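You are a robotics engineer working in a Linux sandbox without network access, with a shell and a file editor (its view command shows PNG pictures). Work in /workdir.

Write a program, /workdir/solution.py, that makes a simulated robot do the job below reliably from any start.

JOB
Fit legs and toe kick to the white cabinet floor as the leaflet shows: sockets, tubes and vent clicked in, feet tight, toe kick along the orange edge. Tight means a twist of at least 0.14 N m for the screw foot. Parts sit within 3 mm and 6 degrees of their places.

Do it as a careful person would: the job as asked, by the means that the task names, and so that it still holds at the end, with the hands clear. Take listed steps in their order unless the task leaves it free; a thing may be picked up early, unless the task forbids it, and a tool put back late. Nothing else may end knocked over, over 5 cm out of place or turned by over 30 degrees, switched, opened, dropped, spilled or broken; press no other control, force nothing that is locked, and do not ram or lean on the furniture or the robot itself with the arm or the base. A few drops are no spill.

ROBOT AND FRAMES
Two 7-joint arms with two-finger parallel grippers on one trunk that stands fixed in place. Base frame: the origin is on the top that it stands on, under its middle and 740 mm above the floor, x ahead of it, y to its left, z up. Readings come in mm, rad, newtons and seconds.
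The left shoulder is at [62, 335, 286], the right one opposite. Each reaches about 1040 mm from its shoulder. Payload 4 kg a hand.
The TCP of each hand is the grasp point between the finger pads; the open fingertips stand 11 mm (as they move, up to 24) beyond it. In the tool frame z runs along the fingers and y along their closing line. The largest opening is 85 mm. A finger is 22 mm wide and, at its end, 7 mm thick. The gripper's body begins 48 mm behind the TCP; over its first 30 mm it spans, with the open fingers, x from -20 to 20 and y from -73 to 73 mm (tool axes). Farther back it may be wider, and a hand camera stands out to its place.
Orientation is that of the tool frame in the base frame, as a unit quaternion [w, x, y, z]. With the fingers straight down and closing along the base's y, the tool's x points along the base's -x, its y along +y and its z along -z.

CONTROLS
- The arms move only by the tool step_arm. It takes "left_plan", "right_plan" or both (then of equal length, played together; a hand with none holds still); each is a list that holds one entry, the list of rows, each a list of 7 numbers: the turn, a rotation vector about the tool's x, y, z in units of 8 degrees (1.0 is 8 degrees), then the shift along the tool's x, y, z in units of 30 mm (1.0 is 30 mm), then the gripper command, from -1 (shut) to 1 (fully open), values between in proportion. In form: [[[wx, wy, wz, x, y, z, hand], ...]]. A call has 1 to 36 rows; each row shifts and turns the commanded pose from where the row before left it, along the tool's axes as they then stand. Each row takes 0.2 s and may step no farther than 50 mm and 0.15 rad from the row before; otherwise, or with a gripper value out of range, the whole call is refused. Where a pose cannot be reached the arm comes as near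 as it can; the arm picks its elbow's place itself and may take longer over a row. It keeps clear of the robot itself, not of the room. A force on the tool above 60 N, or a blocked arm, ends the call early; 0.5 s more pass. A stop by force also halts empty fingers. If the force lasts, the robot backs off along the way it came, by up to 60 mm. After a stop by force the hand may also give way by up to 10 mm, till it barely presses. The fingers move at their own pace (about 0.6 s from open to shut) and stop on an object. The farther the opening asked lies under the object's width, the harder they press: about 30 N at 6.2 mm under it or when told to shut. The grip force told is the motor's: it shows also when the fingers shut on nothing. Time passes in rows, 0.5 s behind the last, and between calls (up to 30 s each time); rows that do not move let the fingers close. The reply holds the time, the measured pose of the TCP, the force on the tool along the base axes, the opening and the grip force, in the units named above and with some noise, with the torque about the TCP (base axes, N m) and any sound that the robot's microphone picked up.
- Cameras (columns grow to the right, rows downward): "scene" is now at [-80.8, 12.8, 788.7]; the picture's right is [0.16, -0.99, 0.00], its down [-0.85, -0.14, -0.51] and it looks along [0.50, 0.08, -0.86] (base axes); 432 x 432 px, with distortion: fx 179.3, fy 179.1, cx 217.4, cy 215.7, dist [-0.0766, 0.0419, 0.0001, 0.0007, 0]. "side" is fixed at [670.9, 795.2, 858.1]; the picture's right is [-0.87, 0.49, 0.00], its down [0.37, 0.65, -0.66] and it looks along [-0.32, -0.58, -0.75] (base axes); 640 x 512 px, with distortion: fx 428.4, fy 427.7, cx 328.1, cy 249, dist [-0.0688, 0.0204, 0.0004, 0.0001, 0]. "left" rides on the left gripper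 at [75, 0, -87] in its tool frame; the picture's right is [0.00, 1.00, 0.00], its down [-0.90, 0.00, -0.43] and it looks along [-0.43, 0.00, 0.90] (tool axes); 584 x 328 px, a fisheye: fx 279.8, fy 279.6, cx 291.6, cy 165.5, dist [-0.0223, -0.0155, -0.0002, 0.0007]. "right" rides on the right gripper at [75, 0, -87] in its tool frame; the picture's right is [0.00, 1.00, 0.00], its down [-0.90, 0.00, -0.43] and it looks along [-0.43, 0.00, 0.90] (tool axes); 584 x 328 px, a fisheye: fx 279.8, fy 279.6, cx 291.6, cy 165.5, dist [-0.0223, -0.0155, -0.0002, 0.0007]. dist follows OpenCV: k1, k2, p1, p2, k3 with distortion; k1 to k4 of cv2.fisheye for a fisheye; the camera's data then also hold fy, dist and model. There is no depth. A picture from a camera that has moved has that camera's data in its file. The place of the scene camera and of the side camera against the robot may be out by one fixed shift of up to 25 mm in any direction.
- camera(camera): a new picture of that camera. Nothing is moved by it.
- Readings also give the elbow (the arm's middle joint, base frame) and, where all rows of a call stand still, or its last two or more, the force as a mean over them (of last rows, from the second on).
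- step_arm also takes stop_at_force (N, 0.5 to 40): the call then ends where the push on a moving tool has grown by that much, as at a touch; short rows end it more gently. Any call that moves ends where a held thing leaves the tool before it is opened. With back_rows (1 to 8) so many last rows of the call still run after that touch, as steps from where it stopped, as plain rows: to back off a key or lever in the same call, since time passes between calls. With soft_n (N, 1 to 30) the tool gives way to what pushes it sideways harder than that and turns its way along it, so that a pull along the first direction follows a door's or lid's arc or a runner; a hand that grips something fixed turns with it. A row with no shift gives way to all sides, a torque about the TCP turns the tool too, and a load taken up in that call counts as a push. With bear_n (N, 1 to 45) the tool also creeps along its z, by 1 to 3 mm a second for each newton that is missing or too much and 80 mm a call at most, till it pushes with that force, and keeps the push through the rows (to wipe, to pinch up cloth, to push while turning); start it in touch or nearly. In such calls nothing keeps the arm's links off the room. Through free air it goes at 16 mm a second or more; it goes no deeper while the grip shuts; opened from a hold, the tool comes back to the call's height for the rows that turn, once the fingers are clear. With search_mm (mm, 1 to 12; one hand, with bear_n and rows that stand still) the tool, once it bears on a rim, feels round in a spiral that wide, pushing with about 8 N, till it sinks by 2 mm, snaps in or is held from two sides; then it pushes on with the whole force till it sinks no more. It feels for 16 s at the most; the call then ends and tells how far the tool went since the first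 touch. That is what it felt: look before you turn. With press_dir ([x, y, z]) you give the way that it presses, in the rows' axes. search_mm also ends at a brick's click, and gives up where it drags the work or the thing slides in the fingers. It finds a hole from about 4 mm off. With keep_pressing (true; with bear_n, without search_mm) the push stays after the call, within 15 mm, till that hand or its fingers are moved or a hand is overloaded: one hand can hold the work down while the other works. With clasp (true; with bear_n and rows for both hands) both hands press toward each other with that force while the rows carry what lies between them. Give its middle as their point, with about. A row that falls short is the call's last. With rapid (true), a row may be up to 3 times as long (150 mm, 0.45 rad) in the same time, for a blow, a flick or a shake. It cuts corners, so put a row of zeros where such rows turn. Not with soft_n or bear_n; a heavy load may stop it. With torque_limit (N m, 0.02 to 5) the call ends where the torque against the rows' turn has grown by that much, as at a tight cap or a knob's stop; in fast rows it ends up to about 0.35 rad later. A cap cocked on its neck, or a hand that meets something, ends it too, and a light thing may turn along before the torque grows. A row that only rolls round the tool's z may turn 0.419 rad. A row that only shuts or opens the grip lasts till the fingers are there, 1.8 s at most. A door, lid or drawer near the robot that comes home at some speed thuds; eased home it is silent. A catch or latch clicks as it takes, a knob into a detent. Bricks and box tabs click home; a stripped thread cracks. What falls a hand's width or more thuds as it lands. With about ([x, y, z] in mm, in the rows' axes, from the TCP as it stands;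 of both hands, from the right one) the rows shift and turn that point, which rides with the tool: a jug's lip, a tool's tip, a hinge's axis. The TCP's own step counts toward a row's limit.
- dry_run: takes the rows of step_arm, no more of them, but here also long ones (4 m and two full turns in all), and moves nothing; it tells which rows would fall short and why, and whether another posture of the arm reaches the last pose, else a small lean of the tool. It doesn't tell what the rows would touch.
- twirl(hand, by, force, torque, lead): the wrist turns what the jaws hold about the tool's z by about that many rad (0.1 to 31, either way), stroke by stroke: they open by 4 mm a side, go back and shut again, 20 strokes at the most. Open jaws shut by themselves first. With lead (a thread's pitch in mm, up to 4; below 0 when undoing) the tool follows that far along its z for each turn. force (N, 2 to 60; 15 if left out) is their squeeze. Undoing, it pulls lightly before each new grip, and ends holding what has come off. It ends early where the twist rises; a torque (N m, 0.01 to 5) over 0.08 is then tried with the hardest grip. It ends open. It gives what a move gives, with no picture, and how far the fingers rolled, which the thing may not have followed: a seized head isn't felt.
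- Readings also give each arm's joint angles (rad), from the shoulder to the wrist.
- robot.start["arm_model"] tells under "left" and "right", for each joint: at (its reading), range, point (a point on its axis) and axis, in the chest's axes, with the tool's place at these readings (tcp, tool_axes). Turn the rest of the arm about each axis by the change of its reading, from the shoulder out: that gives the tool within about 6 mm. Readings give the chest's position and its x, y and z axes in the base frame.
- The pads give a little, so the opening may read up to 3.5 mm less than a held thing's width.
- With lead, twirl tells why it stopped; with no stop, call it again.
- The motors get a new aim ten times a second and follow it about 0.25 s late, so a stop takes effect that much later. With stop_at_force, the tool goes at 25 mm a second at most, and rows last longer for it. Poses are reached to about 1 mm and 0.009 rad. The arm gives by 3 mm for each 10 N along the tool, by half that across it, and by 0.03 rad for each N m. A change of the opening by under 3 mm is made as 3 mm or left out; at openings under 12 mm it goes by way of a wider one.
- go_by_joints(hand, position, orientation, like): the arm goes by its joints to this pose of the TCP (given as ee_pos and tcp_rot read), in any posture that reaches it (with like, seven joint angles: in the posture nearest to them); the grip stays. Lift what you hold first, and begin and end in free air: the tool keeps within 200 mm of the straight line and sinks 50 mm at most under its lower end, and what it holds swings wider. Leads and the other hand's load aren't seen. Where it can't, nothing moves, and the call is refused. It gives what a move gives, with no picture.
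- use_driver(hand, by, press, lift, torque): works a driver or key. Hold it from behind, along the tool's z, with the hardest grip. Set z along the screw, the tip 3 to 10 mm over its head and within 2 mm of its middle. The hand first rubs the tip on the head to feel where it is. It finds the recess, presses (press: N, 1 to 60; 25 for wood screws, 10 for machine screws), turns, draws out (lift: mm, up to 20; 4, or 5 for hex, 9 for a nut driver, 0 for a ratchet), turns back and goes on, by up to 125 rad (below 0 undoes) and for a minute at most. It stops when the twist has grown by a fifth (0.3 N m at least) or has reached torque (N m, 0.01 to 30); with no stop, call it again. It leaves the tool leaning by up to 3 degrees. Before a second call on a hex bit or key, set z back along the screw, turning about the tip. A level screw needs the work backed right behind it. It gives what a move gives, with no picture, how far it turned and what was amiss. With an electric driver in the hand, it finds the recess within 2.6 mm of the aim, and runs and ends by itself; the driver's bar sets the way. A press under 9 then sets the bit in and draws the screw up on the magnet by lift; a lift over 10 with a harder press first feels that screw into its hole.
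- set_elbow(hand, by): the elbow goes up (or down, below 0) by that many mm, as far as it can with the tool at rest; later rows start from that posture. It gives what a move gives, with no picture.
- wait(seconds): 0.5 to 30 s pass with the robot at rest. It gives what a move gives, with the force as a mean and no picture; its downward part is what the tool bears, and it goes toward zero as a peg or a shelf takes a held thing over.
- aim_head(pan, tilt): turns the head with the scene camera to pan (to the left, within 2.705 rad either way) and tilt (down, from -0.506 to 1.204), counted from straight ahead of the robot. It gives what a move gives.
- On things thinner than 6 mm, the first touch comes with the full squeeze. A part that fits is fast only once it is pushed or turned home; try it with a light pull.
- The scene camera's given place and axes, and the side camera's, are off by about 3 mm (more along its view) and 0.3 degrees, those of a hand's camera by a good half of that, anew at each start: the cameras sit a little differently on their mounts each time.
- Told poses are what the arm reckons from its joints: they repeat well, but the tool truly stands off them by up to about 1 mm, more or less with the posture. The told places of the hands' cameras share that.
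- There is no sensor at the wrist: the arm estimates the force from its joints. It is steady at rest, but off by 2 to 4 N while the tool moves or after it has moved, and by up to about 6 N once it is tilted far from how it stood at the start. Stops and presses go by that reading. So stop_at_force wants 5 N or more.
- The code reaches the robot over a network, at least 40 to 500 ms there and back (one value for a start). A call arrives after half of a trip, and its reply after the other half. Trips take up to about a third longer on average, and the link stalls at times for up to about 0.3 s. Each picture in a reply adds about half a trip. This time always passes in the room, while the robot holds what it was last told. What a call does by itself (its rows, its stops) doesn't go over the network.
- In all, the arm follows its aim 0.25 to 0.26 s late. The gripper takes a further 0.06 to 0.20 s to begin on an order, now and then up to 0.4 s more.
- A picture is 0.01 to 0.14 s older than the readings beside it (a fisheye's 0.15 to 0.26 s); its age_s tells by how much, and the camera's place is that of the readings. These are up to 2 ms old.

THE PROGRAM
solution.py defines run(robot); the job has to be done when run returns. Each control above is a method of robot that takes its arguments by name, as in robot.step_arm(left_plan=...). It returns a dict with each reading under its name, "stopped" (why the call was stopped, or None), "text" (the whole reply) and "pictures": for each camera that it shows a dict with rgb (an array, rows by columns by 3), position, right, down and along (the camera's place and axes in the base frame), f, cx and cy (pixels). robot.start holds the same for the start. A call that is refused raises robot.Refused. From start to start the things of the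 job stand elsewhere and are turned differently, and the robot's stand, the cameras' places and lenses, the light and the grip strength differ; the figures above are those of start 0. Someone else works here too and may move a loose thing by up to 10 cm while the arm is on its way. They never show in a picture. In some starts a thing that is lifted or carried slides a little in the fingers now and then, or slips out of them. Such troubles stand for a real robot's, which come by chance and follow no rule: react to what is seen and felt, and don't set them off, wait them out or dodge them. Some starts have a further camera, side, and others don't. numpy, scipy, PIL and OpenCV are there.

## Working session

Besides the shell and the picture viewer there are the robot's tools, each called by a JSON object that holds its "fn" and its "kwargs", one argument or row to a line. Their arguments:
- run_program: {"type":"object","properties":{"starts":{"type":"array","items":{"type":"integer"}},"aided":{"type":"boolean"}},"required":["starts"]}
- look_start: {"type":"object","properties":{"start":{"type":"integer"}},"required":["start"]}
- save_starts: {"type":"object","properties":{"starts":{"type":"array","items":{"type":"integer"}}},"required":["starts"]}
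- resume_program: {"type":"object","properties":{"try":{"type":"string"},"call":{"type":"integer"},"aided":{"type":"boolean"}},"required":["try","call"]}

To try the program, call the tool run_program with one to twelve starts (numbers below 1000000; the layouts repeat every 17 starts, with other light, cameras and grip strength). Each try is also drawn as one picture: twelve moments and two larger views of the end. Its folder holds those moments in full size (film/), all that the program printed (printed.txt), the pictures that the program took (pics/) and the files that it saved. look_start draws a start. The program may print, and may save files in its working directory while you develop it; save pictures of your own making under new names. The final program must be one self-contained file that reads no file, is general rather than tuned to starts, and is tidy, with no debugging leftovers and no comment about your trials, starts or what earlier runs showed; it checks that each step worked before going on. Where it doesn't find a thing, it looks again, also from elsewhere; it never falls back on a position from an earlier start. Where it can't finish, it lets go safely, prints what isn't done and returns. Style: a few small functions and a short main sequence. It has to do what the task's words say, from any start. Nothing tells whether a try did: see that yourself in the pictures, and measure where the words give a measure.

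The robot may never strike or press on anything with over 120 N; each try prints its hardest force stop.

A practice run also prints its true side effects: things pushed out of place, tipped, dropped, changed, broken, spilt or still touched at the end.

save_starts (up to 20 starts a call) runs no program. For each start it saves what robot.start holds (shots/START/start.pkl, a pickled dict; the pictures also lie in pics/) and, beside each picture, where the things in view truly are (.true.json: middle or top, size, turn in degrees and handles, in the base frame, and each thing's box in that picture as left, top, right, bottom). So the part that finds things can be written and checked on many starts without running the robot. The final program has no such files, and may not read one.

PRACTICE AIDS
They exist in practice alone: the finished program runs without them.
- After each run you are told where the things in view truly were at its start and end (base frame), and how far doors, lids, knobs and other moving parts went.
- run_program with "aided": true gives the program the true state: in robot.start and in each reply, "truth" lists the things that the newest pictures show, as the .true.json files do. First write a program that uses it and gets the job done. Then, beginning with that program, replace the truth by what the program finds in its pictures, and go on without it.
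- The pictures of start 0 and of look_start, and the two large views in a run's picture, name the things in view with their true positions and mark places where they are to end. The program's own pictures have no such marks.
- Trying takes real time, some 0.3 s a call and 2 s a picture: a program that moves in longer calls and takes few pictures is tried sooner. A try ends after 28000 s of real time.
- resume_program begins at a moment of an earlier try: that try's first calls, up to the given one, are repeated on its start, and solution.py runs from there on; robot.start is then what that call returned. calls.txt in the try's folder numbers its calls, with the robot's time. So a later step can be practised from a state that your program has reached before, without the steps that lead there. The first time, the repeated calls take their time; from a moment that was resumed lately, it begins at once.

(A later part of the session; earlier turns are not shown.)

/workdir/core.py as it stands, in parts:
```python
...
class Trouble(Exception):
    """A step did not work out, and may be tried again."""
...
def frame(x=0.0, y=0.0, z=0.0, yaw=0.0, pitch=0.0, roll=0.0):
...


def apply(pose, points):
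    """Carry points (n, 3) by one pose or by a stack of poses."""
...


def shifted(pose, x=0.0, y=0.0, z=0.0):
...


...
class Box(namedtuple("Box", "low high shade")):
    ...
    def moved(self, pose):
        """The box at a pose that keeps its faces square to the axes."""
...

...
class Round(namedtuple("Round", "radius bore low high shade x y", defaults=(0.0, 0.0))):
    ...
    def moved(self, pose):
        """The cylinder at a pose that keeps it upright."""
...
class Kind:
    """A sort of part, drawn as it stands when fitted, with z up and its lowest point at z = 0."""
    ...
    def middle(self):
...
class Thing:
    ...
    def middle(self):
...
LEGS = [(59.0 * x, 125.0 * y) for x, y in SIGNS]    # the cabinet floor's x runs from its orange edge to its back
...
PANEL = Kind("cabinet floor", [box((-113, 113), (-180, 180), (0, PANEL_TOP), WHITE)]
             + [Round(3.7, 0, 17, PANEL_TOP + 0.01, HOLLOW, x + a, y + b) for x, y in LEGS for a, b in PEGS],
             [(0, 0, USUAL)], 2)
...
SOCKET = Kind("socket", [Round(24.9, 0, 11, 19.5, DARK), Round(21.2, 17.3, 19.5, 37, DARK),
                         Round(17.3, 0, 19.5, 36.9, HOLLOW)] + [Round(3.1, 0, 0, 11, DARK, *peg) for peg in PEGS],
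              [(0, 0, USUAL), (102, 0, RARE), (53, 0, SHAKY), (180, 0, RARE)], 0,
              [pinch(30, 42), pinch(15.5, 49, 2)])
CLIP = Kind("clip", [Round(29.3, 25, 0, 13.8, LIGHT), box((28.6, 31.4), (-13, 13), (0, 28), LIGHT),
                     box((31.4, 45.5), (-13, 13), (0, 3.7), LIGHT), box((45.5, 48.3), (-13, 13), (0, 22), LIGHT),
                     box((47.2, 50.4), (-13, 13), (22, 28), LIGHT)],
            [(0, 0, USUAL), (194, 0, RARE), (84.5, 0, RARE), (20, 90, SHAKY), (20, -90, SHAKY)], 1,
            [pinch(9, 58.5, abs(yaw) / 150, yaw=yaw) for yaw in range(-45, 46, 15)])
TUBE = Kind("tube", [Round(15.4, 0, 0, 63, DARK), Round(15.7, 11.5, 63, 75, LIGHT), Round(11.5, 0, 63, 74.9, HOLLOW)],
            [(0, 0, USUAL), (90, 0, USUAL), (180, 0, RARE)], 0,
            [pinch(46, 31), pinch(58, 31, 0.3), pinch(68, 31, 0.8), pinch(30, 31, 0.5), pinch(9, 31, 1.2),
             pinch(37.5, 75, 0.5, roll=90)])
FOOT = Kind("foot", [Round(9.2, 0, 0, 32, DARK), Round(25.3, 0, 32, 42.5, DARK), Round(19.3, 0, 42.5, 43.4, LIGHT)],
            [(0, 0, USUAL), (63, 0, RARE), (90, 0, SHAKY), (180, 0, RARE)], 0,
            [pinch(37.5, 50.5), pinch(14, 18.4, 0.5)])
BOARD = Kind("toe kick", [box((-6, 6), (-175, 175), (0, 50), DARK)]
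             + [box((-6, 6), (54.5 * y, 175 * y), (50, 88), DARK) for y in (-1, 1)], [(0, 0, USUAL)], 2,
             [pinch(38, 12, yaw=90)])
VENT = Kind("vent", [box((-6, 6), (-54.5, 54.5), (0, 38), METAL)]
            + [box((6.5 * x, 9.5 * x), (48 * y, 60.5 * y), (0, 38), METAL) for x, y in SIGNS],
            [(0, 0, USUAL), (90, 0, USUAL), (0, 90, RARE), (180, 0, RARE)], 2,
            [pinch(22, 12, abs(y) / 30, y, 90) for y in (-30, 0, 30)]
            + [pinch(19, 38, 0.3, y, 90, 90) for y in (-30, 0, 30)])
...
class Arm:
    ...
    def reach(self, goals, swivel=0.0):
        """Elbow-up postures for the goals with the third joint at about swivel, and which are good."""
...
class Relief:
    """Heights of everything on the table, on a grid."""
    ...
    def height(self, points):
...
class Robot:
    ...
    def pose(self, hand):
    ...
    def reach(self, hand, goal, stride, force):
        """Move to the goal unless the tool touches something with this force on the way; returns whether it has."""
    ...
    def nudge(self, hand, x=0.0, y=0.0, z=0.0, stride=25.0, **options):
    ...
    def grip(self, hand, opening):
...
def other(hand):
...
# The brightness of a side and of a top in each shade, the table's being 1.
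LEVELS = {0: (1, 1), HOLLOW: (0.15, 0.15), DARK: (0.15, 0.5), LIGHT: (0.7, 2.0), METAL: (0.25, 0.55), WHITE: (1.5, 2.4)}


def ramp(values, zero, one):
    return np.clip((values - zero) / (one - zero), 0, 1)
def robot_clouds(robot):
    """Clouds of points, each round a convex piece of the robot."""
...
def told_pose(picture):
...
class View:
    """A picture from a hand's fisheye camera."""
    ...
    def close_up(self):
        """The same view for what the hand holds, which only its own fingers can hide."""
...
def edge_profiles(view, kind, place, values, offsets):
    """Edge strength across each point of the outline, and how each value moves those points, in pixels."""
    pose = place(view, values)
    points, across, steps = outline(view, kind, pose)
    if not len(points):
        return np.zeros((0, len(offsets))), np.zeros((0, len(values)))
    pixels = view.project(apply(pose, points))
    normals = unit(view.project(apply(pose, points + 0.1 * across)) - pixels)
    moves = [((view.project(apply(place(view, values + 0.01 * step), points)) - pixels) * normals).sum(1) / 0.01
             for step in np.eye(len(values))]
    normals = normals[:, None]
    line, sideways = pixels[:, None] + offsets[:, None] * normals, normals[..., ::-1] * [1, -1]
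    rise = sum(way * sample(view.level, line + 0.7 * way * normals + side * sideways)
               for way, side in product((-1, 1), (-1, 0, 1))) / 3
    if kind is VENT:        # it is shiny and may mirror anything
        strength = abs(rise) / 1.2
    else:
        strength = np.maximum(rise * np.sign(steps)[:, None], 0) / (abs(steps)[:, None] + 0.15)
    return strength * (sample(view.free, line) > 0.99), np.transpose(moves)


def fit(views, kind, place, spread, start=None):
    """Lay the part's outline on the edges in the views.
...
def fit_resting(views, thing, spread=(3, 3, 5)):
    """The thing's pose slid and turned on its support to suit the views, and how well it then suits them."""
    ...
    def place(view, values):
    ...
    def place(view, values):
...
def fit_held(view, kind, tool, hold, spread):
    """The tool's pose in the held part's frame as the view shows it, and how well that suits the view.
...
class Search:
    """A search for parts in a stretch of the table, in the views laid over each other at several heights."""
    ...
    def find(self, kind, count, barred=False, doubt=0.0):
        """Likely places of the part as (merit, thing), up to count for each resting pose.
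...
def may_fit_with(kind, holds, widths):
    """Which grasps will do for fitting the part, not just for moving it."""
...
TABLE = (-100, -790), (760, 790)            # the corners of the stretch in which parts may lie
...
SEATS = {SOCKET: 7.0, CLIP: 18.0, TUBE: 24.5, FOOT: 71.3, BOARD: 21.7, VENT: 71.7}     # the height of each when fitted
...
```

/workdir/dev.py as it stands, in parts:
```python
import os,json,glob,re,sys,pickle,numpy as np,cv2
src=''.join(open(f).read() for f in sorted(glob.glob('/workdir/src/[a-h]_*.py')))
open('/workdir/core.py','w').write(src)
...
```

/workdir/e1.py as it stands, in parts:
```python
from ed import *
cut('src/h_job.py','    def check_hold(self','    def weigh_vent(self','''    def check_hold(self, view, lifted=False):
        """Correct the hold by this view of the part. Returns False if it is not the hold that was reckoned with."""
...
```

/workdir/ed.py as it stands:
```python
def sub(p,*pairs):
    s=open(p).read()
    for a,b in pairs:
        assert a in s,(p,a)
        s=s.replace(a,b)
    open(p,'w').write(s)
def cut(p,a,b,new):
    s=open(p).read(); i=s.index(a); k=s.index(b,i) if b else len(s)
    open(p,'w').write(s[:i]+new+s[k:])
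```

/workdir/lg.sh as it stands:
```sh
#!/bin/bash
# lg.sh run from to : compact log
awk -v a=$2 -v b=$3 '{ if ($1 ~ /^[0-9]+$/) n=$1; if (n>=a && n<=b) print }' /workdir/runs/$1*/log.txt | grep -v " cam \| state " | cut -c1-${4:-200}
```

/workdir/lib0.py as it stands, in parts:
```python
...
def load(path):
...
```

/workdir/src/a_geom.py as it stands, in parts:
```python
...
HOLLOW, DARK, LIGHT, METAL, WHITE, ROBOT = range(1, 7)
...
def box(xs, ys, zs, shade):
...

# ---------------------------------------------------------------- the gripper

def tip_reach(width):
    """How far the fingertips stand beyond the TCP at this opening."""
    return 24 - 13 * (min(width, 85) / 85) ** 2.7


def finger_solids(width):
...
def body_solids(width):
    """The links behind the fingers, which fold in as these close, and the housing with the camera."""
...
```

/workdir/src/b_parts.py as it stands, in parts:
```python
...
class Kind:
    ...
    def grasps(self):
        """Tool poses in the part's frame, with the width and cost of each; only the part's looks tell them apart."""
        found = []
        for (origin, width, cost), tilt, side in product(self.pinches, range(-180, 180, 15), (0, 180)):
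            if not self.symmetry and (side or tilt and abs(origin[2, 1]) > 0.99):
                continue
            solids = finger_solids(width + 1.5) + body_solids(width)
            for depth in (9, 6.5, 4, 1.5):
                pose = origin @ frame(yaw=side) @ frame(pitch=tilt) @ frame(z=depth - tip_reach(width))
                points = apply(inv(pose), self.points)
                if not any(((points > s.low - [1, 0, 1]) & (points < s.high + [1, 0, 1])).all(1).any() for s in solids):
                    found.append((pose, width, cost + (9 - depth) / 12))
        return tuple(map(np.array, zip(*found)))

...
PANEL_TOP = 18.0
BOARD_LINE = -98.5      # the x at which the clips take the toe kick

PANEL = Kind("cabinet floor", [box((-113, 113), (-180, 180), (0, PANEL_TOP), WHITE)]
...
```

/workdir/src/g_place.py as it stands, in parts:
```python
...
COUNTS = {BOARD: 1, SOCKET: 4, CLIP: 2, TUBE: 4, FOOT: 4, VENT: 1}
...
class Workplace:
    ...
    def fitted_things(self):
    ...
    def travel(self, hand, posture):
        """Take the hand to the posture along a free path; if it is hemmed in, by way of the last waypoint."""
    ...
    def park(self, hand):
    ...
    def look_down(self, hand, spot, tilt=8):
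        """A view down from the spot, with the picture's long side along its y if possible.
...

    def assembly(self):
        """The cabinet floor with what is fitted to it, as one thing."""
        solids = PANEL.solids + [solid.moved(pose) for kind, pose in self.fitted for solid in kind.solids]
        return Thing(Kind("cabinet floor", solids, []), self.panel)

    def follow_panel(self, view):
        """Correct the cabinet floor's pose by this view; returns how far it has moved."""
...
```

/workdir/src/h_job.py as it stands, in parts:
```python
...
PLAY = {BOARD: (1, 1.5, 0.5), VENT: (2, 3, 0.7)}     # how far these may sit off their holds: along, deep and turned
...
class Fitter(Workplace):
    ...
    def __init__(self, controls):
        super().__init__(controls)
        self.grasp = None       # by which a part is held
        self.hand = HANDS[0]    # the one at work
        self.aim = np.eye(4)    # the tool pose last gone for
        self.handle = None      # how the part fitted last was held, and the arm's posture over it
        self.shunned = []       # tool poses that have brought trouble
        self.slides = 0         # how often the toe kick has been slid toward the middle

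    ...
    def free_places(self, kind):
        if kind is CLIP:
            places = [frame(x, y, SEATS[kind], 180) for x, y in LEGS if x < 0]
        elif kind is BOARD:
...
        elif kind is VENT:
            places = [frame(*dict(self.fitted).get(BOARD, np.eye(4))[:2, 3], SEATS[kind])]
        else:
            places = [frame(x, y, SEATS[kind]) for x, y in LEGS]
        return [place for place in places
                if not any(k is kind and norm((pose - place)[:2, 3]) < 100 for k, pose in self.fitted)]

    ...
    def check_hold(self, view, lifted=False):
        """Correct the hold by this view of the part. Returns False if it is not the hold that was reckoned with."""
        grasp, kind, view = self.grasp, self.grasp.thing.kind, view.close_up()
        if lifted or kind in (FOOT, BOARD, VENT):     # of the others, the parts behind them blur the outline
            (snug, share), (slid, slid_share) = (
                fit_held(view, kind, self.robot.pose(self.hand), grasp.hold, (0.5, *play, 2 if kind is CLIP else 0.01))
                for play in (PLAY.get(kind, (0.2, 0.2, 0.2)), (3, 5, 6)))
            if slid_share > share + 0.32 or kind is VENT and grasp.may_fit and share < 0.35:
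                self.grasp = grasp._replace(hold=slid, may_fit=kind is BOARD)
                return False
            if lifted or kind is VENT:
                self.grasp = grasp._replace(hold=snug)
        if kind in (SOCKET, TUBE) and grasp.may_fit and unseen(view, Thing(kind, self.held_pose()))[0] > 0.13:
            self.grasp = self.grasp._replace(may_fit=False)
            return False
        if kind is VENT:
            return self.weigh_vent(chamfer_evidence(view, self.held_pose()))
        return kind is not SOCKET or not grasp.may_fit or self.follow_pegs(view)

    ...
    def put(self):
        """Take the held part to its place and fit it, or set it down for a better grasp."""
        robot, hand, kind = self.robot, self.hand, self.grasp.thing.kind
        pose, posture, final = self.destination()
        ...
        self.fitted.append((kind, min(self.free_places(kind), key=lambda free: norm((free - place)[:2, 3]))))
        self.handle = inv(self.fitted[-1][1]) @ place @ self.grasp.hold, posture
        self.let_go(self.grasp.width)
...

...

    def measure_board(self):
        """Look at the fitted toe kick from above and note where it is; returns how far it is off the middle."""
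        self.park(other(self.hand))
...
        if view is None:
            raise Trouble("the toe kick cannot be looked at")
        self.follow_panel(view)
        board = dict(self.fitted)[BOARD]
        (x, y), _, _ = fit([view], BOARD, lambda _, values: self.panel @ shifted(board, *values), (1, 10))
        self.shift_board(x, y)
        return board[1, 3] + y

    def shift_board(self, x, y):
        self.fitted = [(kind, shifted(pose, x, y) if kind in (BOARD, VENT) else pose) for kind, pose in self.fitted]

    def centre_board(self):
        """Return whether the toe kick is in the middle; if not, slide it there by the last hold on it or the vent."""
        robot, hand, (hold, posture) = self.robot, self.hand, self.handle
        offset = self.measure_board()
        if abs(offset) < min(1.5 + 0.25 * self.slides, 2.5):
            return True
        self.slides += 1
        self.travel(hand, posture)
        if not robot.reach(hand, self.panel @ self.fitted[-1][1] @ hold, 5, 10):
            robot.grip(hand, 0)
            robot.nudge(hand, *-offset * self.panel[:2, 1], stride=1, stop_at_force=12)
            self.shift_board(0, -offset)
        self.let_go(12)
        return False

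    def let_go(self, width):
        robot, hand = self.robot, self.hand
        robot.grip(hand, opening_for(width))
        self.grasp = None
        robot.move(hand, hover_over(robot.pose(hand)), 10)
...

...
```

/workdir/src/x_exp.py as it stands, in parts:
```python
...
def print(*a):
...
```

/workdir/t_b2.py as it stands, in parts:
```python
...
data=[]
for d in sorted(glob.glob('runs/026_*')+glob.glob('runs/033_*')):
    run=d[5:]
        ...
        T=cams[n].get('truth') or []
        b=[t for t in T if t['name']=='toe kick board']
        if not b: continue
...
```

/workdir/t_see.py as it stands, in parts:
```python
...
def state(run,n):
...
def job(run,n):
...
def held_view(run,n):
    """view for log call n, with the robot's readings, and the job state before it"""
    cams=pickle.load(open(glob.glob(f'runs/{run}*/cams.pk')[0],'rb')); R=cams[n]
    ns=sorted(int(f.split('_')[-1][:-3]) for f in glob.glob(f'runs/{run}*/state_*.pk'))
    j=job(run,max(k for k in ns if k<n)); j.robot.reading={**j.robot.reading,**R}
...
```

```bash
cd /workdir; cat > /tmp/e.py <<'EOF'
import sys; sys.path.insert(0,'/workdir')
from ed import *
sub('src/d_vision.py',
 ('''    if kind is VENT:        # it is shiny and may mirror anything
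        strength = abs(rise) / 1.2
''','''    if kind in ANY_STEP:
        strength = abs(rise) / ANY_STEP[kind]
'''),
 ('''WHITE: (1.5, 2.4)}
''','''WHITE: (1.5, 2.4)}
# The usual step at edges that may go either way: the vent mirrors anything, and shadows are darker than the toe kick.
ANY_STEP = {VENT: 1.2, BOARD: 0.65}
'''))
EOF
python3 /tmp/e.py
cat > t_b4.py <<'EOF'
from t_see import *
import core
data=pickle.load(open('/tmp/board_views.pk','rb'))
rigid=Kind("cabinet floor",PANEL.solids+[s.moved(frame(x,y,SEATS[k])) for k in(SOCKET,TUBE,FOOT) for x,y in LEGS for s in k.solids],[])
bare=Kind("cabinet floor",PANEL.solids+[s.moved(frame(x,y,SEATS[k])) for k in(SOCKET,) for x,y in LEGS for s in k.solids],[])
for name in ('as is','rigid','bare'):
    out=[]
    for kind,run,n,v,P,tb in data:
        if kind!='meas' or not run.startswith('033'): continue
        v.scene=[]
        if name!='as is':
            v.scene=[Thing(BOARD,P@frame(-98,tb[1],21.7))]+[Thing(CLIP,P@frame(-59,y,18,180)) for y in(-125,125)]
            if name=='bare': v.scene+=[Thing(k,P@frame(x,y,SEATS[k])) for k in(TUBE,FOOT) for x,y in LEGS]
            P=fit_resting([v],Thing(rigid if name=='rigid' else bare,P),(1,1,0.3))[0]; v.scene=[]
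        (x,y),sh,_=core.fit([v],BOARD,lambda _,values:P@frame(-98+values[0],values[1],21.7),(2,10))
        out.append((sh,x-98-tb[0],y-tb[1],tb[0]+98,x))
    o=np.array(out); print(name,len(o),'share %.2f'%o[:,0].mean(),'mean',o[:,1:3].mean(0),'sd',o[:,1:3].std(0),'max',abs(o[:,1:3]).max(0),'slope %.2f'%np.polyfit(o[:,3],o[:,4],1)[0],flush=True)
EOF
cat > t_b5.py <<'EOF'
from t_see import *
import core
for d in sorted(glob.glob('runs/026_*')+glob.glob('runs/033_*')):
    if not os.path.exists(d+'/cams.pk'): continue
    run=d[5:]; cams=pickle.load(open(d+'/cams.pk','rb')); ns=sorted(cams)
    first=min(int(f.split('_')[-1][:-3]) for f in glob.glob(d+'/state_*.pk')); j=job(run,first)
    b=[t for n in ns[:12] for t in cams[n].get('truth') or [] if t['name']=='toe kick board']
    if not b: continue
    b=b[0]; fs=sorted((f for f in glob.glob(d+'/pics/*.json') if ('left' in f or 'right' in f) and '/000_' not in f and 'true' not in f),key=lambda f:int(f.split('/')[-1].split('_')[0]))
    views=[]
    for n,f in zip(ns[:12],fs):
        j.robot.reading={**j.robot.reading,**cams[n]}; c=json.load(open(f)); c['rgb']=cv2.imread(f[:-4]+'png')[...,::-1].copy()
        views.append(View(c,'left' if 'left' in f else 'right',told_pose(c),robot_clouds(j.robot),j.panel))
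    s=Search(views,j.panel,*TABLE); barred=Relief(j.barred,[]).height(s.cells)>0; line=run
    for step in ({VENT:1.2},{VENT:1.2,BOARD:0.65}):
        core.ANY_STEP=step; f=s.find(BOARD,4,barred,None); far=[m for m,t in f if norm(t.middle[:2]-b['centre'][:2])>15]
        line+='  | %.2f err %s wrong %.2f'%(f[0][0],f[0][1].middle-b['centre'],max(far+[0]))
    print(line,b['centre'][2],flush=True)
EOF
python3 t_b4.py > /tmp/o2 & sleep 2; timeout 570 python3 t_b5.py; wait; cat /tmp/o2
```

```text
026_start11  | 1.21 err [-2.43  4.   -0.46] wrong 0.93  | 1.27 err [-2.42  3.86 -0.59] wrong 0.98 50.0
026_start14  | 1.28 err [-0.22  3.38  1.18] wrong 0.94  | 1.35 err [-0.2   3.28  1.11] wrong 1.01 50.0
026_start15  | 1.15 err [ 0.69 -0.02  2.85] wrong 0.73  | 1.23 err [0.62 0.01 2.97] wrong 0.82 50.0
026_start16  | 1.02 err [-1.56 -0.44  0.62] wrong 0.78  | 1.05 err [-0.96 -0.25  5.15] wrong 0.84 50.0
026_start34  | 1.24 err [-0.01  1.69 -3.1 ] wrong 1.00  | 1.26 err [-0.01  1.69 -3.11] wrong 1.02 50.0
026_start38  | 1.18 err [-1.02  0.51  1.16] wrong 0.82  | 1.27 err [-1.12  0.43  1.46] wrong 0.88 50.0
026_start39  | 1.15 err [-3.21  0.39  5.74] wrong 0.69  | 1.24 err [-3.16  0.27  5.32] wrong 0.81 50.0
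026_start43  | 1.30 err [ 0.1   2.98 -1.96] wrong 0.97  | 1.35 err [ 0.11  2.92 -2.04] wrong 1.02 50.0
026_start46  | 1.26 err [0.71 0.09 0.71] wrong 0.91  | 1.30 err [0.66 0.06 0.84] wrong 0.90 50.0
026_start64  | 1.18 err [ 1.91  0.53 -0.79] wrong 0.72  | 1.25 err [ 1.83  0.33 -0.51] wrong 0.91 50.0
026_start8  | 1.26 err [ 0.81 -1.06 -0.87] wrong 0.93  | 1.30 err [ 0.77 -1.04 -0.85] wrong 0.92 50.0
026_start91  | 1.03 err [ 1.95 -1.68 -1.08] wrong 0.68  | 1.08 err [ 2.02 -1.68 -1.26] wrong 0.72 44.0
033_start102  | 1.24 err [2.05 0.39 4.55] wrong 0.97  | 1.26 err [1.99 0.42 4.64] wrong 1.00 50.0
033_start103  | 1.21 err [ 1.29  1.88 -1.4 ] wrong 0.89  | 1.28 err [ 1.17  1.77 -1.19] wrong 0.93 50.0
033_start104  | 1.29 err [-0.1  -0.16  2.49] wrong 0.89  | 1.31 err [-0.04 -0.22  2.24] wrong 0.91 50.0
033_start105  | 1.08 err [-0.87  0.81 -3.45] wrong 0.80  | 1.16 err [0.08 1.   3.89] wrong 0.91 50.0
033_start106  | 1.14 err [-0.57  3.11 -2.3 ] wrong 0.79  | 1.22 err [-0.63  3.07 -1.97] wrong 0.86 50.0
033_start107  | 1.27 err [1.8  4.72 5.21] wrong 0.88  | 1.34 err [1.92 4.7  4.86] wrong 0.84 50.0
033_start109  | 1.08 err [ 1.13  0.09 -1.65] wrong 0.84  | 1.13 err [ 1.28  0.16 -1.94] wrong 0.87 50.0
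033_start110  | 1.29 err [ 0.53 -0.88  4.64] wrong 0.90  | 1.35 err [ 0.56 -0.86  4.43] wrong 0.94 50.0
033_start111  | 1.26 err [1.95 0.74 0.93] wrong 0.94  | 1.32 err [2.01 0.69 0.73] wrong 1.00 50.0
033_start112  | 0.80 err [-1.46  3.8   0.06] wrong 0.56  | 0.88 err [-1.47  3.89 -0.19] wrong 0.63 44.0
033_start113  | 1.20 err [ 2.58  0.54 -0.38] wrong 0.96  | 1.25 err [ 2.65  0.59 -0.55] wrong 1.02 50.0
as is 31 share 0.80 mean [0.13 0.14] sd [0.6  0.49] max [1.52 1.24] slope 0.47
rigid 31 share 0.76 mean [-0.17  0.27] sd [0.53 0.56] max [1.39 1.56] slope 0.78
bare 31 share 0.78 mean [-0.23 -0.16] sd [0.52 0.54] max [1.78 1.26] slope 0.72
```

```bash
cd /workdir; cat > t_b6.py <<'EOF'
from t_see import *
def relframe(T,P):
    legs=np.array([t['centre'][:2] for t in T if t['name'] in('leg socket','leg tube')],float)
    loc=apply(inv(P),np.c_[legs,0*legs[:,0]])[:,:2]; nom=np.sign(loc)*[59,125]
    a,c=nom-nom.mean(0),loc-loc.mean(0); yaw=np.arctan2((a[:,0]*c[:,1]-a[:,1]*c[:,0]).sum(),(a*c).sum())
    return P@frame(*loc.mean(0),0,np.degrees(yaw))@frame(*-nom.mean(0)),len({tuple(x) for x in nom})
for d in sorted(glob.glob('runs/026_*')+glob.glob('runs/033_*')):
    if not os.path.exists(d+'/cams.pk'): continue
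    run=d[5:]; cams=pickle.load(open(d+'/cams.pk','rb')); n=None; P=state(run,max(int(f.split('_')[-1][:-3]) for f in glob.glob(d+'/state_*.pk')))['panel']
    s=None
    for line in open(d+'/log.txt'):
        w=line.split()
        if len(w)>1 and w[1]=='cam': n=int(w[0])
        if 'hover toe kick' in line:
            T=cams[n]['truth']; F,k=relframe(T,P); y0=np.degrees(np.arctan2(F[1,0],F[0,0]))
            s=run+' legs%d '%k+' '.join('%s%s y%.1f t%d'%(t['name'][-5:],apply(inv(F),np.array([t['centre']],float))[0,:2].round(1),(t['yaw']-y0)%180-90,t['tilt']) for t in T if 'toe kick' in t['name'])
        if 'gap slip_on' in line and s: print(s,w[3]); s=None
EOF
python3 t_b6.py
```

```text
026_start11 legs4  clip[ -70.  -125.3] y-1.4 t0  clip[-71.1 124.8] y-0.4 t0 board[-99.5  -0.1] y-0.4 t1 (-0.4,-0.7,0.8)
026_start14 legs4  clip[ -71.1 -124.5] y-0.0 t0  clip[-68.8 124.7] y-0.0 t0 board[-97.5   0.6] y-0.0 t0 (0.2,0.5,0.1)
026_start15 legs4  clip[-69.4 125.5] y0.2 t0  clip[ -69.9 -126.2] y0.2 t0 board[-100.2   -1.1] y1.2 t0 (-0.3,-1.5,4.7)
026_start16 legs4  clip[ -70.3 -126.2] y1.4 t0  clip[-70.7 124.8] y0.4 t0 board[-99.2   0.6] y0.4 t0 (0.4,0.2,-1.2)
026_start34 legs4  clip[ -68.5 -125.7] y0.7 t0  clip[-68.9 124.7] y-0.3 t0 board[-98.9  -2.1] y-0.3 t1 (-0.4,-0.9,-1.3)
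026_start38 legs4  clip[-70.2 125.9] y0.2 t0  clip[ -69.1 -124.5] y0.2 t0 board[-98.1  -0.9] y2.2 t0 (-0.3,-0.0,0.6)
026_start39 legs4  clip[-69.8 125.6] y0.5 t0  clip[ -69.2 -125.5] y0.5 t0 board[-98.6   0.8] y0.5 t0 (1.0,0.9,0.3)
026_start43 legs4  clip[ -69.8 -124.2] y0.4 t0  clip[-69.5 126.9] y-0.6 t0 board[-97.9   1.1] y0.4 t0 (-0.3,0.3,0.8)
026_start46 legs4  clip[ -70.  -125.2] y0.4 t0  clip[-69.9 123.8] y-0.6 t0 board[-98.8  -3.9] y0.4 t1 (0.9,0.0,13.8)
026_start64 legs4  clip[ -70.1 -125.2] y-0.3 t0  clip[-69.9 125.8] y0.7 t0 board[-98.5  -1. ] y-0.3 t0 (1.1,1.0,0.4)
026_start8 legs4  clip[ -71.5 -124.8] y-0.4 t0  clip[-69.1 124.4] y0.6 t0 board[-97.4  -0.6] y0.6 t0 (0.4,0.1,-1.1)
026_start91 legs4  clip[-69.9 126.1] y0.9 t0  clip[ -70.5 -124.1] y-0.1 t0 board[-98.5  -3.9] y0.9 t0 (0.1,0.1,-0.2)
033_start102 legs4  clip[ -68.3 -125.2] y0.5 t0  clip[-69.5 123. ] y1.5 t0 board[-97.8   0.2] y0.5 t0 (0.0,0.4,3.8)
033_start103 legs4  clip[-69.6 124.8] y0.8 t0  clip[ -69.9 -125.1] y-0.2 t0 board[-98.3  -0. ] y-0.2 t0 (0.5,-0.6,0.4)
033_start104 legs4  clip[-68.7 125. ] y-0.2 t0  clip[ -70.1 -126. ] y1.8 t0 board[-98.4   0.6] y-0.2 t0 (-0.2,-0.9,-0.1)
033_start105 legs4  clip[ -69.9 -125.9] y-0.3 t0  clip[-70.1 124.1] y-0.3 t0 board[-99.5  -0.3] y-0.3 t0 (0.7,-0.0,1.0)
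033_start106 legs4  clip[-69.2 124.6] y0.3 t0  clip[ -71.1 -124.4] y-0.7 t0 board[-98.6   3.4] y0.3 t0 (0.3,0.2,-1.4)
033_start107 legs4  clip[-69.  125.6] y0.7 t0  clip[ -69.5 -125.4] y-0.3 t0 board[-96.8  -3.2] y0.7 t0 (1.0,0.1,-0.6)
033_start109 legs4  clip[ -69.1 -125. ] y0.4 t0  clip[-70.4 125. ] y-0.6 t0 board[-98.2  -4.7] y2.4 t0 (-0.0,0.4,-1.4)
033_start110 legs4  clip[ -68.5 -124.4] y-0.3 t0  clip[-69.8 125.6] y0.7 t0 board[-97.1  -1.8] y0.7 t1 (0.5,0.8,7.5)
033_start110 legs4  clip[ -70.5 -124.4] y-0.3 t0  clip[-68.8 125.6] y-0.3 t0 board[-99.1   0.2] y-0.3 t1 (0.2,0.6,7.5)
033_start110 legs4  clip[ -70.5 -124.4] y0.7 t0  clip[-70.8 125.6] y-0.3 t0 board[-99.1  -0.8] y0.7 t1 (0.9,0.1,7.5)
033_start110 legs4  clip[ -70.5 -124.4] y-0.3 t0  clip[-70.8 125.6] y-0.3 t0 board[-98.1   0.2] y0.7 t0 (0.3,1.0,7.4)
033_start110 legs4  clip[ -70.5 -124.4] y-0.3 t0  clip[-68.8 125.6] y-0.3 t0 board[-98.1   1.2] y-0.3 t0 (0.6,1.1,7.5)
033_start110 legs4  clip[ -70.5 -124.4] y-0.3 t0  clip[-68.8 125.6] y-0.3 t0 board[-100.1   -0.8] y-0.3 t0 (0.5,-1.6,7.3)
033_start110 legs4  clip[ -70.5 -124.4] y0.7 t0  clip[-70.7 124.6] y-0.3 t0 board[-100.1   -1.8] y0.7 t1 (0.4,-0.3,7.3)
033_start110 legs4  clip[ -70.5 -124.4] y-0.3 t0  clip[-70.7 124.6] y-0.3 t0 board[-98.1   0.2] y0.7 t1 (-0.5,-0.0,1.0)
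033_start111 legs4  clip[ -70.2 -125.9] y0.2 t0  clip[-70.8 124.4] y0.2 t0 board[-98.   -0.4] y0.2 t0 (-1.4,0.5,0.2)
033_start112 legs4  clip[ -70.3 -125.1] y-0.8 t0  clip[-69.7 125.9] y0.2 t0 board[-100.5    1.3] y-0.8 t1 (-0.3,1.4,12.8)
033_start112 legs4  clip[ -69.3 -126.2] y3.2 t0  clip[-70.7 124.9] y0.2 t0 board[-98.5   0.3] y0.2 t5 (0.6,1.2,13.2)
033_start112 legs4  clip[ -71.3 -125.1] y-0.8 t0  clip[-70.7 125.9] y-0.8 t0 board[-98.5  -0.7] y-0.8 t5 (0.6,-0.5,0.2)
033_start113 legs4  clip[ -70.2 -124.6] y0.2 t0  clip[-69.9 124.8] y0.2 t0 board[-97.9   2.1] y0.2 t0 (-0.0,1.4,-0.4)
```

```bash
cd /workdir; cat > /tmp/e.py <<'EOF'
import sys; sys.path.insert(0,'/workdir')
from ed import *
sub('src/b_parts.py',("BOARD_LINE = -98.5      # the x at which the clips take the toe kick\n","BOARD_LINE = -97.6      # the x of the toe kick's place\n"))
sub('src/g_place.py',
 ('''    def assembly(self):
        """The cabinet floor with what is fitted to it, as one thing."""
        solids = PANEL.solids + [solid.moved(pose) for kind, pose in self.fitted for solid in kind.solids]
        return Thing(Kind("cabinet floor", solids, []), self.panel)
''','''    def assembly(self, kinds=tuple(COUNTS)):
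        """The cabinet floor with the parts of these kinds that are fitted to it, as one thing."""
        solids = [solid.moved(pose) for kind, pose in self.fitted if kind in kinds for solid in kind.solids]
        return Thing(Kind("cabinet floor", PANEL.solids + solids, []), self.panel)
'''))
sub('src/h_job.py',
 ("self.handle = None      # how the part fitted last was held, and the arm's posture over it",
  "self.handle = None      # the tool pose at which the part fitted last was let go, and the arm's posture over it"),
 ("places = [frame(BOARD_LINE, 0, SEATS[kind])]","places = [frame(BOARD_LINE - 0.7, 0, SEATS[kind])]      # the clips' mouths flare outward"),
 ('''            if slid_share > share + 0.32 or kind is VENT and grasp.may_fit and share < 0.35:
''','''            if slid_share > share + (0.12 if kind is BOARD else 0.32) or kind is VENT and grasp.may_fit and share < 0.35:
'''),
 ("            if lifted or kind is VENT:\n","            if lifted or kind in PLAY:\n"),
 ("self.handle = inv(self.fitted[-1][1]) @ place @ self.grasp.hold, posture","self.handle = robot.pose(hand), posture"))
cut('src/h_job.py','    def measure_board(self):','    def let_go(self','''    def measure_board(self):
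        """Look at the fitted toe kick from above and note where it is; returns its x and y from its place."""
        self.park(other(self.hand))
        view = self.look_down(self.hand, self.panel @ frame(BOARD_LINE, 0, 340), tilt=-8)
        if view is None:
            raise Trouble("the toe kick cannot be looked at")
        self.follow_panel(view)
        view.scene = [thing for thing in self.fitted_things() if thing.kind in (CLIP, BOARD)]   # these have play
        self.panel = fit_resting([view], self.assembly((SOCKET, TUBE, FOOT)), (1, 1, 0.3))[0]
        view.scene, board = [], dict(self.fitted)[BOARD]
        shift = fit([view], BOARD, lambda _, values: self.panel @ shifted(board, *values), (2, 10))[0]
        self.shift_board(*shift)
        return board[:2, 3] + shift - (BOARD_LINE, 0)

    def shift_board(self, x, y):
        self.fitted = [(kind, shifted(pose, x, y) if kind in (BOARD, VENT) else pose) for kind, pose in self.fitted]

    def centre_board(self):
        """Return whether the toe kick is at its place; if not, slide it there by the last hold on it or the vent."""
        robot, hand, (tool, posture) = self.robot, self.hand, self.handle
        offset = self.measure_board()
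        if norm(offset) < min(1.4 + 0.2 * self.slides, 2.5):
            return True
        self.slides += 1
        self.travel(hand, posture)
        if not robot.reach(hand, tool, 5, 10):
            robot.grip(hand, 0)
            robot.nudge(hand, *self.panel[:2, :2] @ -offset, stride=1, stop_at_force=12)
            self.handle = robot.pose(hand), posture
            self.shift_board(*-offset)
        self.let_go(12)
        return False

''')
EOF
python3 /tmp/e.py; grep -n '.\{121,\}' src/[a-h]_*.py
cat > t_b7.py <<'EOF'
from t_see import *
for d in sorted(glob.glob('runs/026_*')+glob.glob('runs/033_*')):
    if not os.path.exists(d+'/cams.pk'): continue
    run=d[5:]; cams=pickle.load(open(d+'/cams.pk','rb')); n=None; k=0
    for line in open(d+'/log.txt'):
        w=line.split()
        if len(w)>1 and w[1]=='cam': n=int(w[0])
        if 'hover toe kick' in line and k<3:
            k+=1; v,j=held_view(run,n); b=[t for t in cams[n]['truth'] if t['name']=='toe kick board'][0]; v=v.close_up(); s=run
            s+=' hold '+str(Thing(BOARD,v.tool@inv(j.grasp.hold)).middle-b['centre'])
            for play in (PLAY[BOARD],(3,5,6)):
                h,sh=fit_held(v,BOARD,v.tool,j.grasp.hold,(0.5,*play,0.01)); t=Thing(BOARD,v.tool@inv(h))
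                s+=' | %.2f %s tilt %.1f'%(sh,t.middle-b['centre'],np.degrees(np.arccos(t.pose[2,2])))
            print(s,'true tilt',b['tilt'],flush=True)
EOF
python3 t_b7.py
```

```text
src/h_job.py:219:            if slid_share > share + (0.12 if kind is BOARD else 0.32) or kind is VENT and grasp.may_fit and share < 0.35:
026_start11 hold [-0.38 -0.17  0.37] | 0.95 [-0.7  -0.25  0.18] tilt 0.2 | 0.95 [-0.7  -0.21  0.18] tilt 0.3 true tilt 1
026_start14 hold [-0.01 -0.6  -0.19] | 1.00 [ 0.04 -0.66 -0.13] tilt 0.5 | 0.99 [ 0.04 -0.7  -0.12] tilt 0.5 true tilt 0
026_start15 hold [ 1.42 -0.69 -0.27] | 0.90 [ 0.73 -0.97 -1.58] tilt 0.4 | 0.90 [ 0.71 -1.14 -2.18] tilt 0.7 true tilt 0
026_start16 hold [-0.64 -1.97 -2.03] | 0.84 [-0.51 -1.75 -2.02] tilt 0.1 | 0.84 [-0.5  -1.71 -2.02] tilt 0.1 true tilt 0
026_start34 hold [-0.59  2.1  -1.36] | 0.92 [-0.84  2.03 -1.11] tilt 0.2 | 0.93 [-0.83  2.02 -1.09] tilt 0.2 true tilt 1
026_start38 hold [ 0.77 -0.18  0.87] | 0.95 [ 0.57 -0.1   0.47] tilt 0.2 | 0.95 [ 0.57 -0.12  0.45] tilt 0.2 true tilt 0
026_start39 hold [0.56 0.12 0.6 ] | 0.98 [0.51 0.71 0.36] tilt 0.2 | 0.98 [0.51 0.76 0.32] tilt 0.2 true tilt 0
026_start43 hold [-0.4  -0.24 -0.47] | 0.99 [-0.34 -0.49 -0.63] tilt 0.2 | 0.99 [-0.34 -0.5  -0.63] tilt 0.2 true tilt 0
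026_start46 hold [-0.56  1.28 -0.27] | 0.97 [-0.31  0.68 -0.18] tilt 0.3 | 0.97 [-0.32  0.6  -0.21] tilt 0.4 true tilt 1
026_start64 hold [-0.49  0.52  0.05] | 0.98 [-0.83  0.32  0.09] tilt 0.3 | 0.97 [-0.83  0.28  0.08] tilt 0.3 true tilt 0
026_start8 hold [ 1.1  -0.82 -1.51] | 0.91 [ 0.69 -0.5  -2.46] tilt 0.1 | 0.91 [ 0.69 -0.52 -2.71] tilt 0.0 true tilt 0
026_start91 hold [-1.35  1.02 -0.25] | 0.97 [-0.87 -0.46 -0.05] tilt 0.5 | 0.97 [-0.87 -0.48  0.02] tilt 0.6 true tilt 0
033_start102 hold [-0.15 -0.24  1.06] | 1.00 [-0.28  0.22  0.29] tilt 0.3 | 1.00 [-0.3   0.31  0.21] tilt 0.3 true tilt 0
033_start103 hold [-0.01  0.6   0.58] | 0.76 [0.04 0.5  0.56] tilt 0.3 | 0.75 [0.03 0.44 0.52] tilt 0.3 true tilt 0
033_start104 hold [ 0.38 -1.72 -0.51] | 0.88 [ 0.34 -1.78 -2.02] tilt 0.1 | 0.90 [ 0.35 -1.93 -2.49] tilt 0.4 true tilt 0
033_start105 hold [-0.61 -0.57  1.24] | 0.89 [-0.65 -0.49  0.73] tilt 0.2 | 0.89 [-0.64 -0.41  0.48] tilt 0.3 true tilt 0
033_start106 hold [-0.29 -3.17 -1.87] | 0.88 [-0.26 -3.55 -1.8 ] tilt 0.2 | 0.87 [-0.27 -5.74 -2.65] tilt 0.9 true tilt 0
033_start107 hold [-0.47  2.33 -1.28] | 0.96 [-0.52  2.6  -1.82] tilt 0.3 | 0.98 [-0.48  0.83 -1.14] tilt 0.7 true tilt 0
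033_start109 hold [-0.65  1.38 -1.47] | 0.87 [-0.69  1.18 -0.86] tilt 0.2 | 0.89 [-0.69  0.96 -0.67] tilt 0.6 true tilt 0
033_start110 hold [-1.04 -0.96  7.07] | 0.98 [-0.89 -1.02  0.44] tilt 0.3 | 1.00 [-0.88 -0.77 -0.1 ] tilt 0.3 true tilt 1
033_start110 hold [ 0.6  -0.3   7.47] | 0.98 [ 0.38 -0.32  0.79] tilt 0.1 | 0.99 [ 0.4  -0.69  0.26] tilt 0.3 true tilt 1
033_start110 hold [ 0.36 -0.02  7.06] | 0.98 [ 0.08 -0.08  0.59] tilt 0.2 | 0.98 [ 0.09 -0.48  0.06] tilt 0.4 true tilt 1
033_start111 hold [-0.47  0.36  0.17] | 0.97 [-0.43  0.24  0.01] tilt 0.3 | 0.97 [-0.43  0.21 -0.01] tilt 0.3 true tilt 0
033_start112 hold [ 0.16  0.73 -0.28] | 0.96 [ 0.19  0.74 -0.26] tilt 0.2 | 0.96 [ 0.19  0.74 -0.25] tilt 0.2 true tilt 1
033_start112 hold [-1.16  1.37 -0.28] | 0.63 [-1.14  0.45 -2.36] tilt 0.6 | 0.95 [-1.27  0.86 -0.64] tilt 6.5 true tilt 5
033_start112 hold [-1.83  1.92 -0.48] | 0.64 [-1.84  1.56 -2.65] tilt 0.2 | 0.93 [-1.95  1.4  -0.85] tilt 6.1 true tilt 5
033_start113 hold [-1.17 -1.8  -1.21] | 0.89 [-1.22 -2.03 -1.34] tilt 0.2 | 0.97 [-0.97  0.31 -0.42] tilt 1.0 true tilt 0
```

```bash
cd /workdir; cat > /tmp/e.py <<'EOF'
import sys; sys.path.insert(0,'/workdir')
from ed import *
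sub('src/h_job.py',
 ('''            if slid_share > share + (0.12 if kind is BOARD else 0.32) or kind is VENT and grasp.may_fit and share < 0.35:
''','''            has_slid = slid_share > share + (0.15 if kind is BOARD else 0.32)
            if has_slid or kind is VENT and grasp.may_fit and share < 0.35:
'''))
EOF
python3 /tmp/e.py; ./lg.sh 033_start102 500 596 200 | grep -v "cabinet floor\|go_b\|TROUBLE it found" | head -90
```

```text
  . measure_board gap measured (-98.5,1.3,21.7)  clip(-71.0,-125.2,32.0) y-1 t0  clip(-67.7,124.4,32.0) y-1 t0 board(-98.0,2.1,66.0) y-1 t0 [7s]
  . choose 6.0 left vent(566.2,503.5,9.5) yaw92.3 up0.00 fit=False w38 toolz(0.50,0.02,-0.87) hold(-16,9,19) [12s]
503 1604 step l (179.6,603.3,340.2) F(-0,0,-2) w48.4  
  . fit_resting 0.68 d(-0.7,-0.2,-0.0) vent(565.3,503.3,9.5) yaw92.6 up0.00 
508 1616 step l (555.7,503.2,25.6) F(-1,-1,-2) w48.1 stop=12 
509 1617 step l (555.7,502.9,25.6) F(-2,-1,-2) w38.0  
510 1620 step l (555.9,502.8,96.7) F(0,-1,-3) w38.0  
  . fit_held 0.57 d(1.0,-0.2,-0.3)(-0.0,0.0,-0.0) vent(564.3,503.2,79.9) yaw92.8 up0.00 
  . fit_held 0.57 d(1.0,-0.2,-0.3)(-0.0,0.0,-0.0) vent(564.3,503.2,79.9) yaw94.0 up0.00 
  . chamfer_evidence -3.3 
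  . destination vent(624.0,-80.0,60.5) yaw-0.0 up0.00 final=False q(1.0,0.9,-0.0,1.7,1.8,0.8,-2.5) [6s]
  . fit_held 0.73 d(-0.2,0.0,0.1)(-0.0,0.1,0.0) vent(624.1,-80.3,130.7) yaw0.3 up0.00 
  . fit_held 0.73 d(-0.2,0.0,0.1)(-0.0,0.1,0.0) vent(624.1,-80.3,130.7) yaw0.3 up0.00 
  . chamfer_evidence 1.8 
522 1660 step l (608.0,-80.4,83.4) F(-2,-1,-2) w38.0 stop=8 
523 1662 step l (607.9,-80.4,69.6) F(-0,-1,1) w38.0 stop=6 
524 1664 step l (607.4,-80.0,68.3) F(-0,0,-0) w48.1  
525 1666 step l (606.9,-80.0,138.2) F(-1,-2,-2) w48.1  
526 1667 step l (607.6,-79.8,159.4) F(0,-3,-2) w48.1  
  . gap after toe kick(261.8,118.7,65.7) yaw12.6 up1.00 T(0.8,-0.3,-0.3) y-78.0 t0
  . choose 4.2 left vent(624.0,-80.0,60.5) yaw-0.0 up0.00 fit=False w38 toolz(0.00,0.00,-1.00) hold(0,-14,19) [7s]
529 1676 step l (608.0,-79.8,159.2) F(0,-3,-3) w48.1  
  . fit_resting 0.64 d(-0.4,0.3,-0.0) vent(623.7,-79.7,60.5) yaw-0.4 up0.00 
535 1690 step l (625.1,-80.5,79.2) F(2,-0,4) w48.7 stop=12 
536 1691 step l (624.9,-80.5,79.1) F(1,-0,4) w48.7  
537 1693 step l (623.9,-80.2,143.7) F(-1,-1,-1) w48.1  
538 1694 step l (623.7,-80.1,165.7) F(-1,-1,-3) w48.1  
  . gap after toe kick(261.8,118.7,65.7) yaw12.6 up1.00 T(0.8,-0.3,-0.3) y-78.0 t0
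  !! TROUBLE the fingers did not get hold of the vent
  . gap PRINT Trying again: the fingers did not get hold of the vent.
541 1698 step l (623.8,-80.2,188.5) F(0,-1,-2) w48.1  
  . measure_board gap measured (-98.4,1.3,21.7)  clip(-71.0,-125.2,32.0) y-1 t0  clip(-67.7,124.4,32.0) y-1 t0 board(-98.0,2.1,66.0) y-1 t0 [7s]
  . choose 4.2 left vent(623.7,-79.7,60.5) yaw-0.4 up0.00 fit=False w38 toolz(0.26,-0.00,-0.97) hold(-3,-43,19) [7s]
545 1715 step l (217.7,107.5,234.5) F(-0,-2,-1) w48.1  
  . fit_resting 0.64 d(0.5,-0.1,-0.0) vent(624.2,-79.8,60.5) yaw-0.5 up0.00 
549 1724 step l (620.7,-79.5,103.3) F(-1,1,-1) w48.1 stop=12 
550 1726 step l (620.8,-79.4,103.5) F(1,0,-1) w38.0  
551 1730 step l (620.0,-79.6,173.3) F(-1,-1,-2) w38.0  
  . fit_held 0.51 d(0.1,0.0,-0.5)(-0.0,-0.9,0.0) vent(622.8,-79.7,130.9) yaw-0.9 up0.00 
  . fit_held 0.52 d(0.4,0.0,-0.8)(-0.0,-1.1,0.0) vent(622.9,-79.7,131.2) yaw-0.9 up0.00 
  . chamfer_evidence 0.0 
  . destination vent(172.0,-100.0,60.5) yaw-0.0 up0.00 final=False q(1.0,0.6,-0.8,1.8,0.8,1.1,-2.1) [7s]
  . fit_held 0.69 d(0.0,-0.1,-0.1)(0.0,-0.1,-0.0) vent(171.8,-99.5,130.7) yaw0.0 up0.00 
  . fit_held 0.68 d(0.0,-0.1,-0.1)(0.0,-0.1,-0.0) vent(171.8,-99.5,130.7) yaw0.0 up0.00 
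  . chamfer_evidence 0.0 
558 1748 step l (168.0,-100.2,118.0) F(-3,-2,-2) w38.0 stop=8 
559 1750 step l (169.2,-100.1,103.3) F(-1,1,1) w38.0 stop=6 
560 1751 step l (168.8,-100.1,102.2) F(-1,-1,-1) w48.1  
561 1754 step l (169.6,-100.1,172.3) F(1,-1,-3) w48.1  
  . gap after toe kick(261.9,118.8,65.7) yaw12.5 up1.00 T(0.9,-0.2,-0.3) y-78.0 t0
  . choose 1.7 right vent(172.0,-100.0,60.5) yaw-0.0 up0.00 fit=True w12 toolz(-0.00,-0.87,-0.50) hold(-0,-7,35) 
566 1764 step r (179.8,-603.8,339.9) F(-0,-2,3) w22.3  
  . fit_resting 0.59 d(-0.7,-0.4,-0.0) vent(172.1,-100.4,60.5) yaw-2.6 up0.00 
572 1779 step r (173.1,-85.3,68.0) F(-2,-0,2) w22.3 stop=12 
573 1780 step r (173.1,-85.1,68.4) F(-1,1,3) w11.9  
574 1783 step r (173.2,-86.1,138.4) F(-1,1,2) w11.9  
  . fit_held 0.67 d(-0.4,0.4,1.6)(0.0,0.1,-0.0) vent(172.9,-103.0,130.0) yaw-2.6 up0.00 
  . fit_held 0.65 d(-0.6,0.4,2.0)(0.0,0.5,-0.0) vent(172.9,-103.3,129.9) yaw-2.6 up0.01 
  . chamfer_evidence 0.4 
  . destination vent(261.9,118.8,90.7) yaw12.5 up1.00 final=True q(1.0,0.4,0.1,2.0,-0.9,0.6,1.6) 
  . fit_held 0.74 d(-0.0,-0.0,-1.1)(0.0,0.2,-0.0) vent(262.4,118.3,162.2) yaw12.5 up1.00 
  . fit_held 0.76 d(-0.2,-0.0,-0.9)(0.0,0.7,-0.0) vent(262.4,118.3,162.0) yaw12.5 up1.00 
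  . chamfer_evidence 0.9 
581 1798 step r (264.3,110.9,151.3) F(-0,-2,1) w11.9 stop=9 
582 1802 step r (263.6,111.7,143.0) F(0,-2,2) w11.9 stop=6 
583 1803 step r (265.5,106.0,142.7) F(-1,-2,2) w11.9 stop=9 
584 1806 step r (265.1,109.1,138.9) F(-0,-3,3) w11.9 stop=6 
  . hover vent(263.8,116.9,122.9) yaw12.6 up1.00
585 1810 step r (264.5,111.8,107.8) F(1,-4,7) w11.9 stop=9 
586 1812 step r (264.6,112.3,107.3) F(-1,-6,21) w11.9 bear=22 
587 1815 step r (264.5,112.6,105.7) F(-2,-10,32) w11.9 bear=32 heard:snap
  . gap snap_in (0.5,1.9,-0.9) clicks 1
588 1816 step r (264.3,112.8,105.9) F(1,-3,2) w22.0  
589 1819 step r (263.6,112.9,161.1) F(1,-2,2) w22.0  
  . gap after vent(262.6,119.0,90.7) yaw12.9 up1.00
  . measure_board gap measured (-97.3,1.5,21.7)  clip(-68.8,-124.7,32.0) y0 t0  clip(-67.7,124.4,32.0) y-1 t0 board(-96.8,2.9,66.0) y0 t0 [6s]
  . gap PRINT All parts are fitted.
```

```bash
cd /workdir; cat > t_g.py <<'EOF'
from dev import *
for k in (SOCKET,CLIP,TUBE,FOOT,BOARD,VENT):
    h,w,c=k.grasps; f=may_fit_with(k,h,w); print(k.name,len(h),f.sum(),end='; ')
print()
EOF
python3 t_g.py; cat > /tmp/e.py <<'EOF'
import sys; sys.path.insert(0,'/workdir')
from ed import *
sub('src/b_parts.py',
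 ('''            solids = finger_solids(width + 1.5) + body_solids(width)
''','''            solids = finger_solids(width + 1.5) + body_solids(width) + [PALM]
'''))
sub('src/a_geom.py',
 ('''# ---------------------------------------------------------------- the gripper

''','''# ---------------------------------------------------------------- the gripper

PALM = box((-20, 20), (-40, 40), (-50, -39), ROBOT)     # the room that a held part has to leave between the links


'''))
EOF
python3 /tmp/e.py; python3 t_g.py; ./mk.sh
```

```text
socket 112 6; clip 1032 236; tube 455 168; foot 148 4; toe kick 66 24; vent 764 40; 
socket 112 6; clip 982 236; tube 427 160; foot 148 4; toe kick 64 24; vent 712 40; 
```

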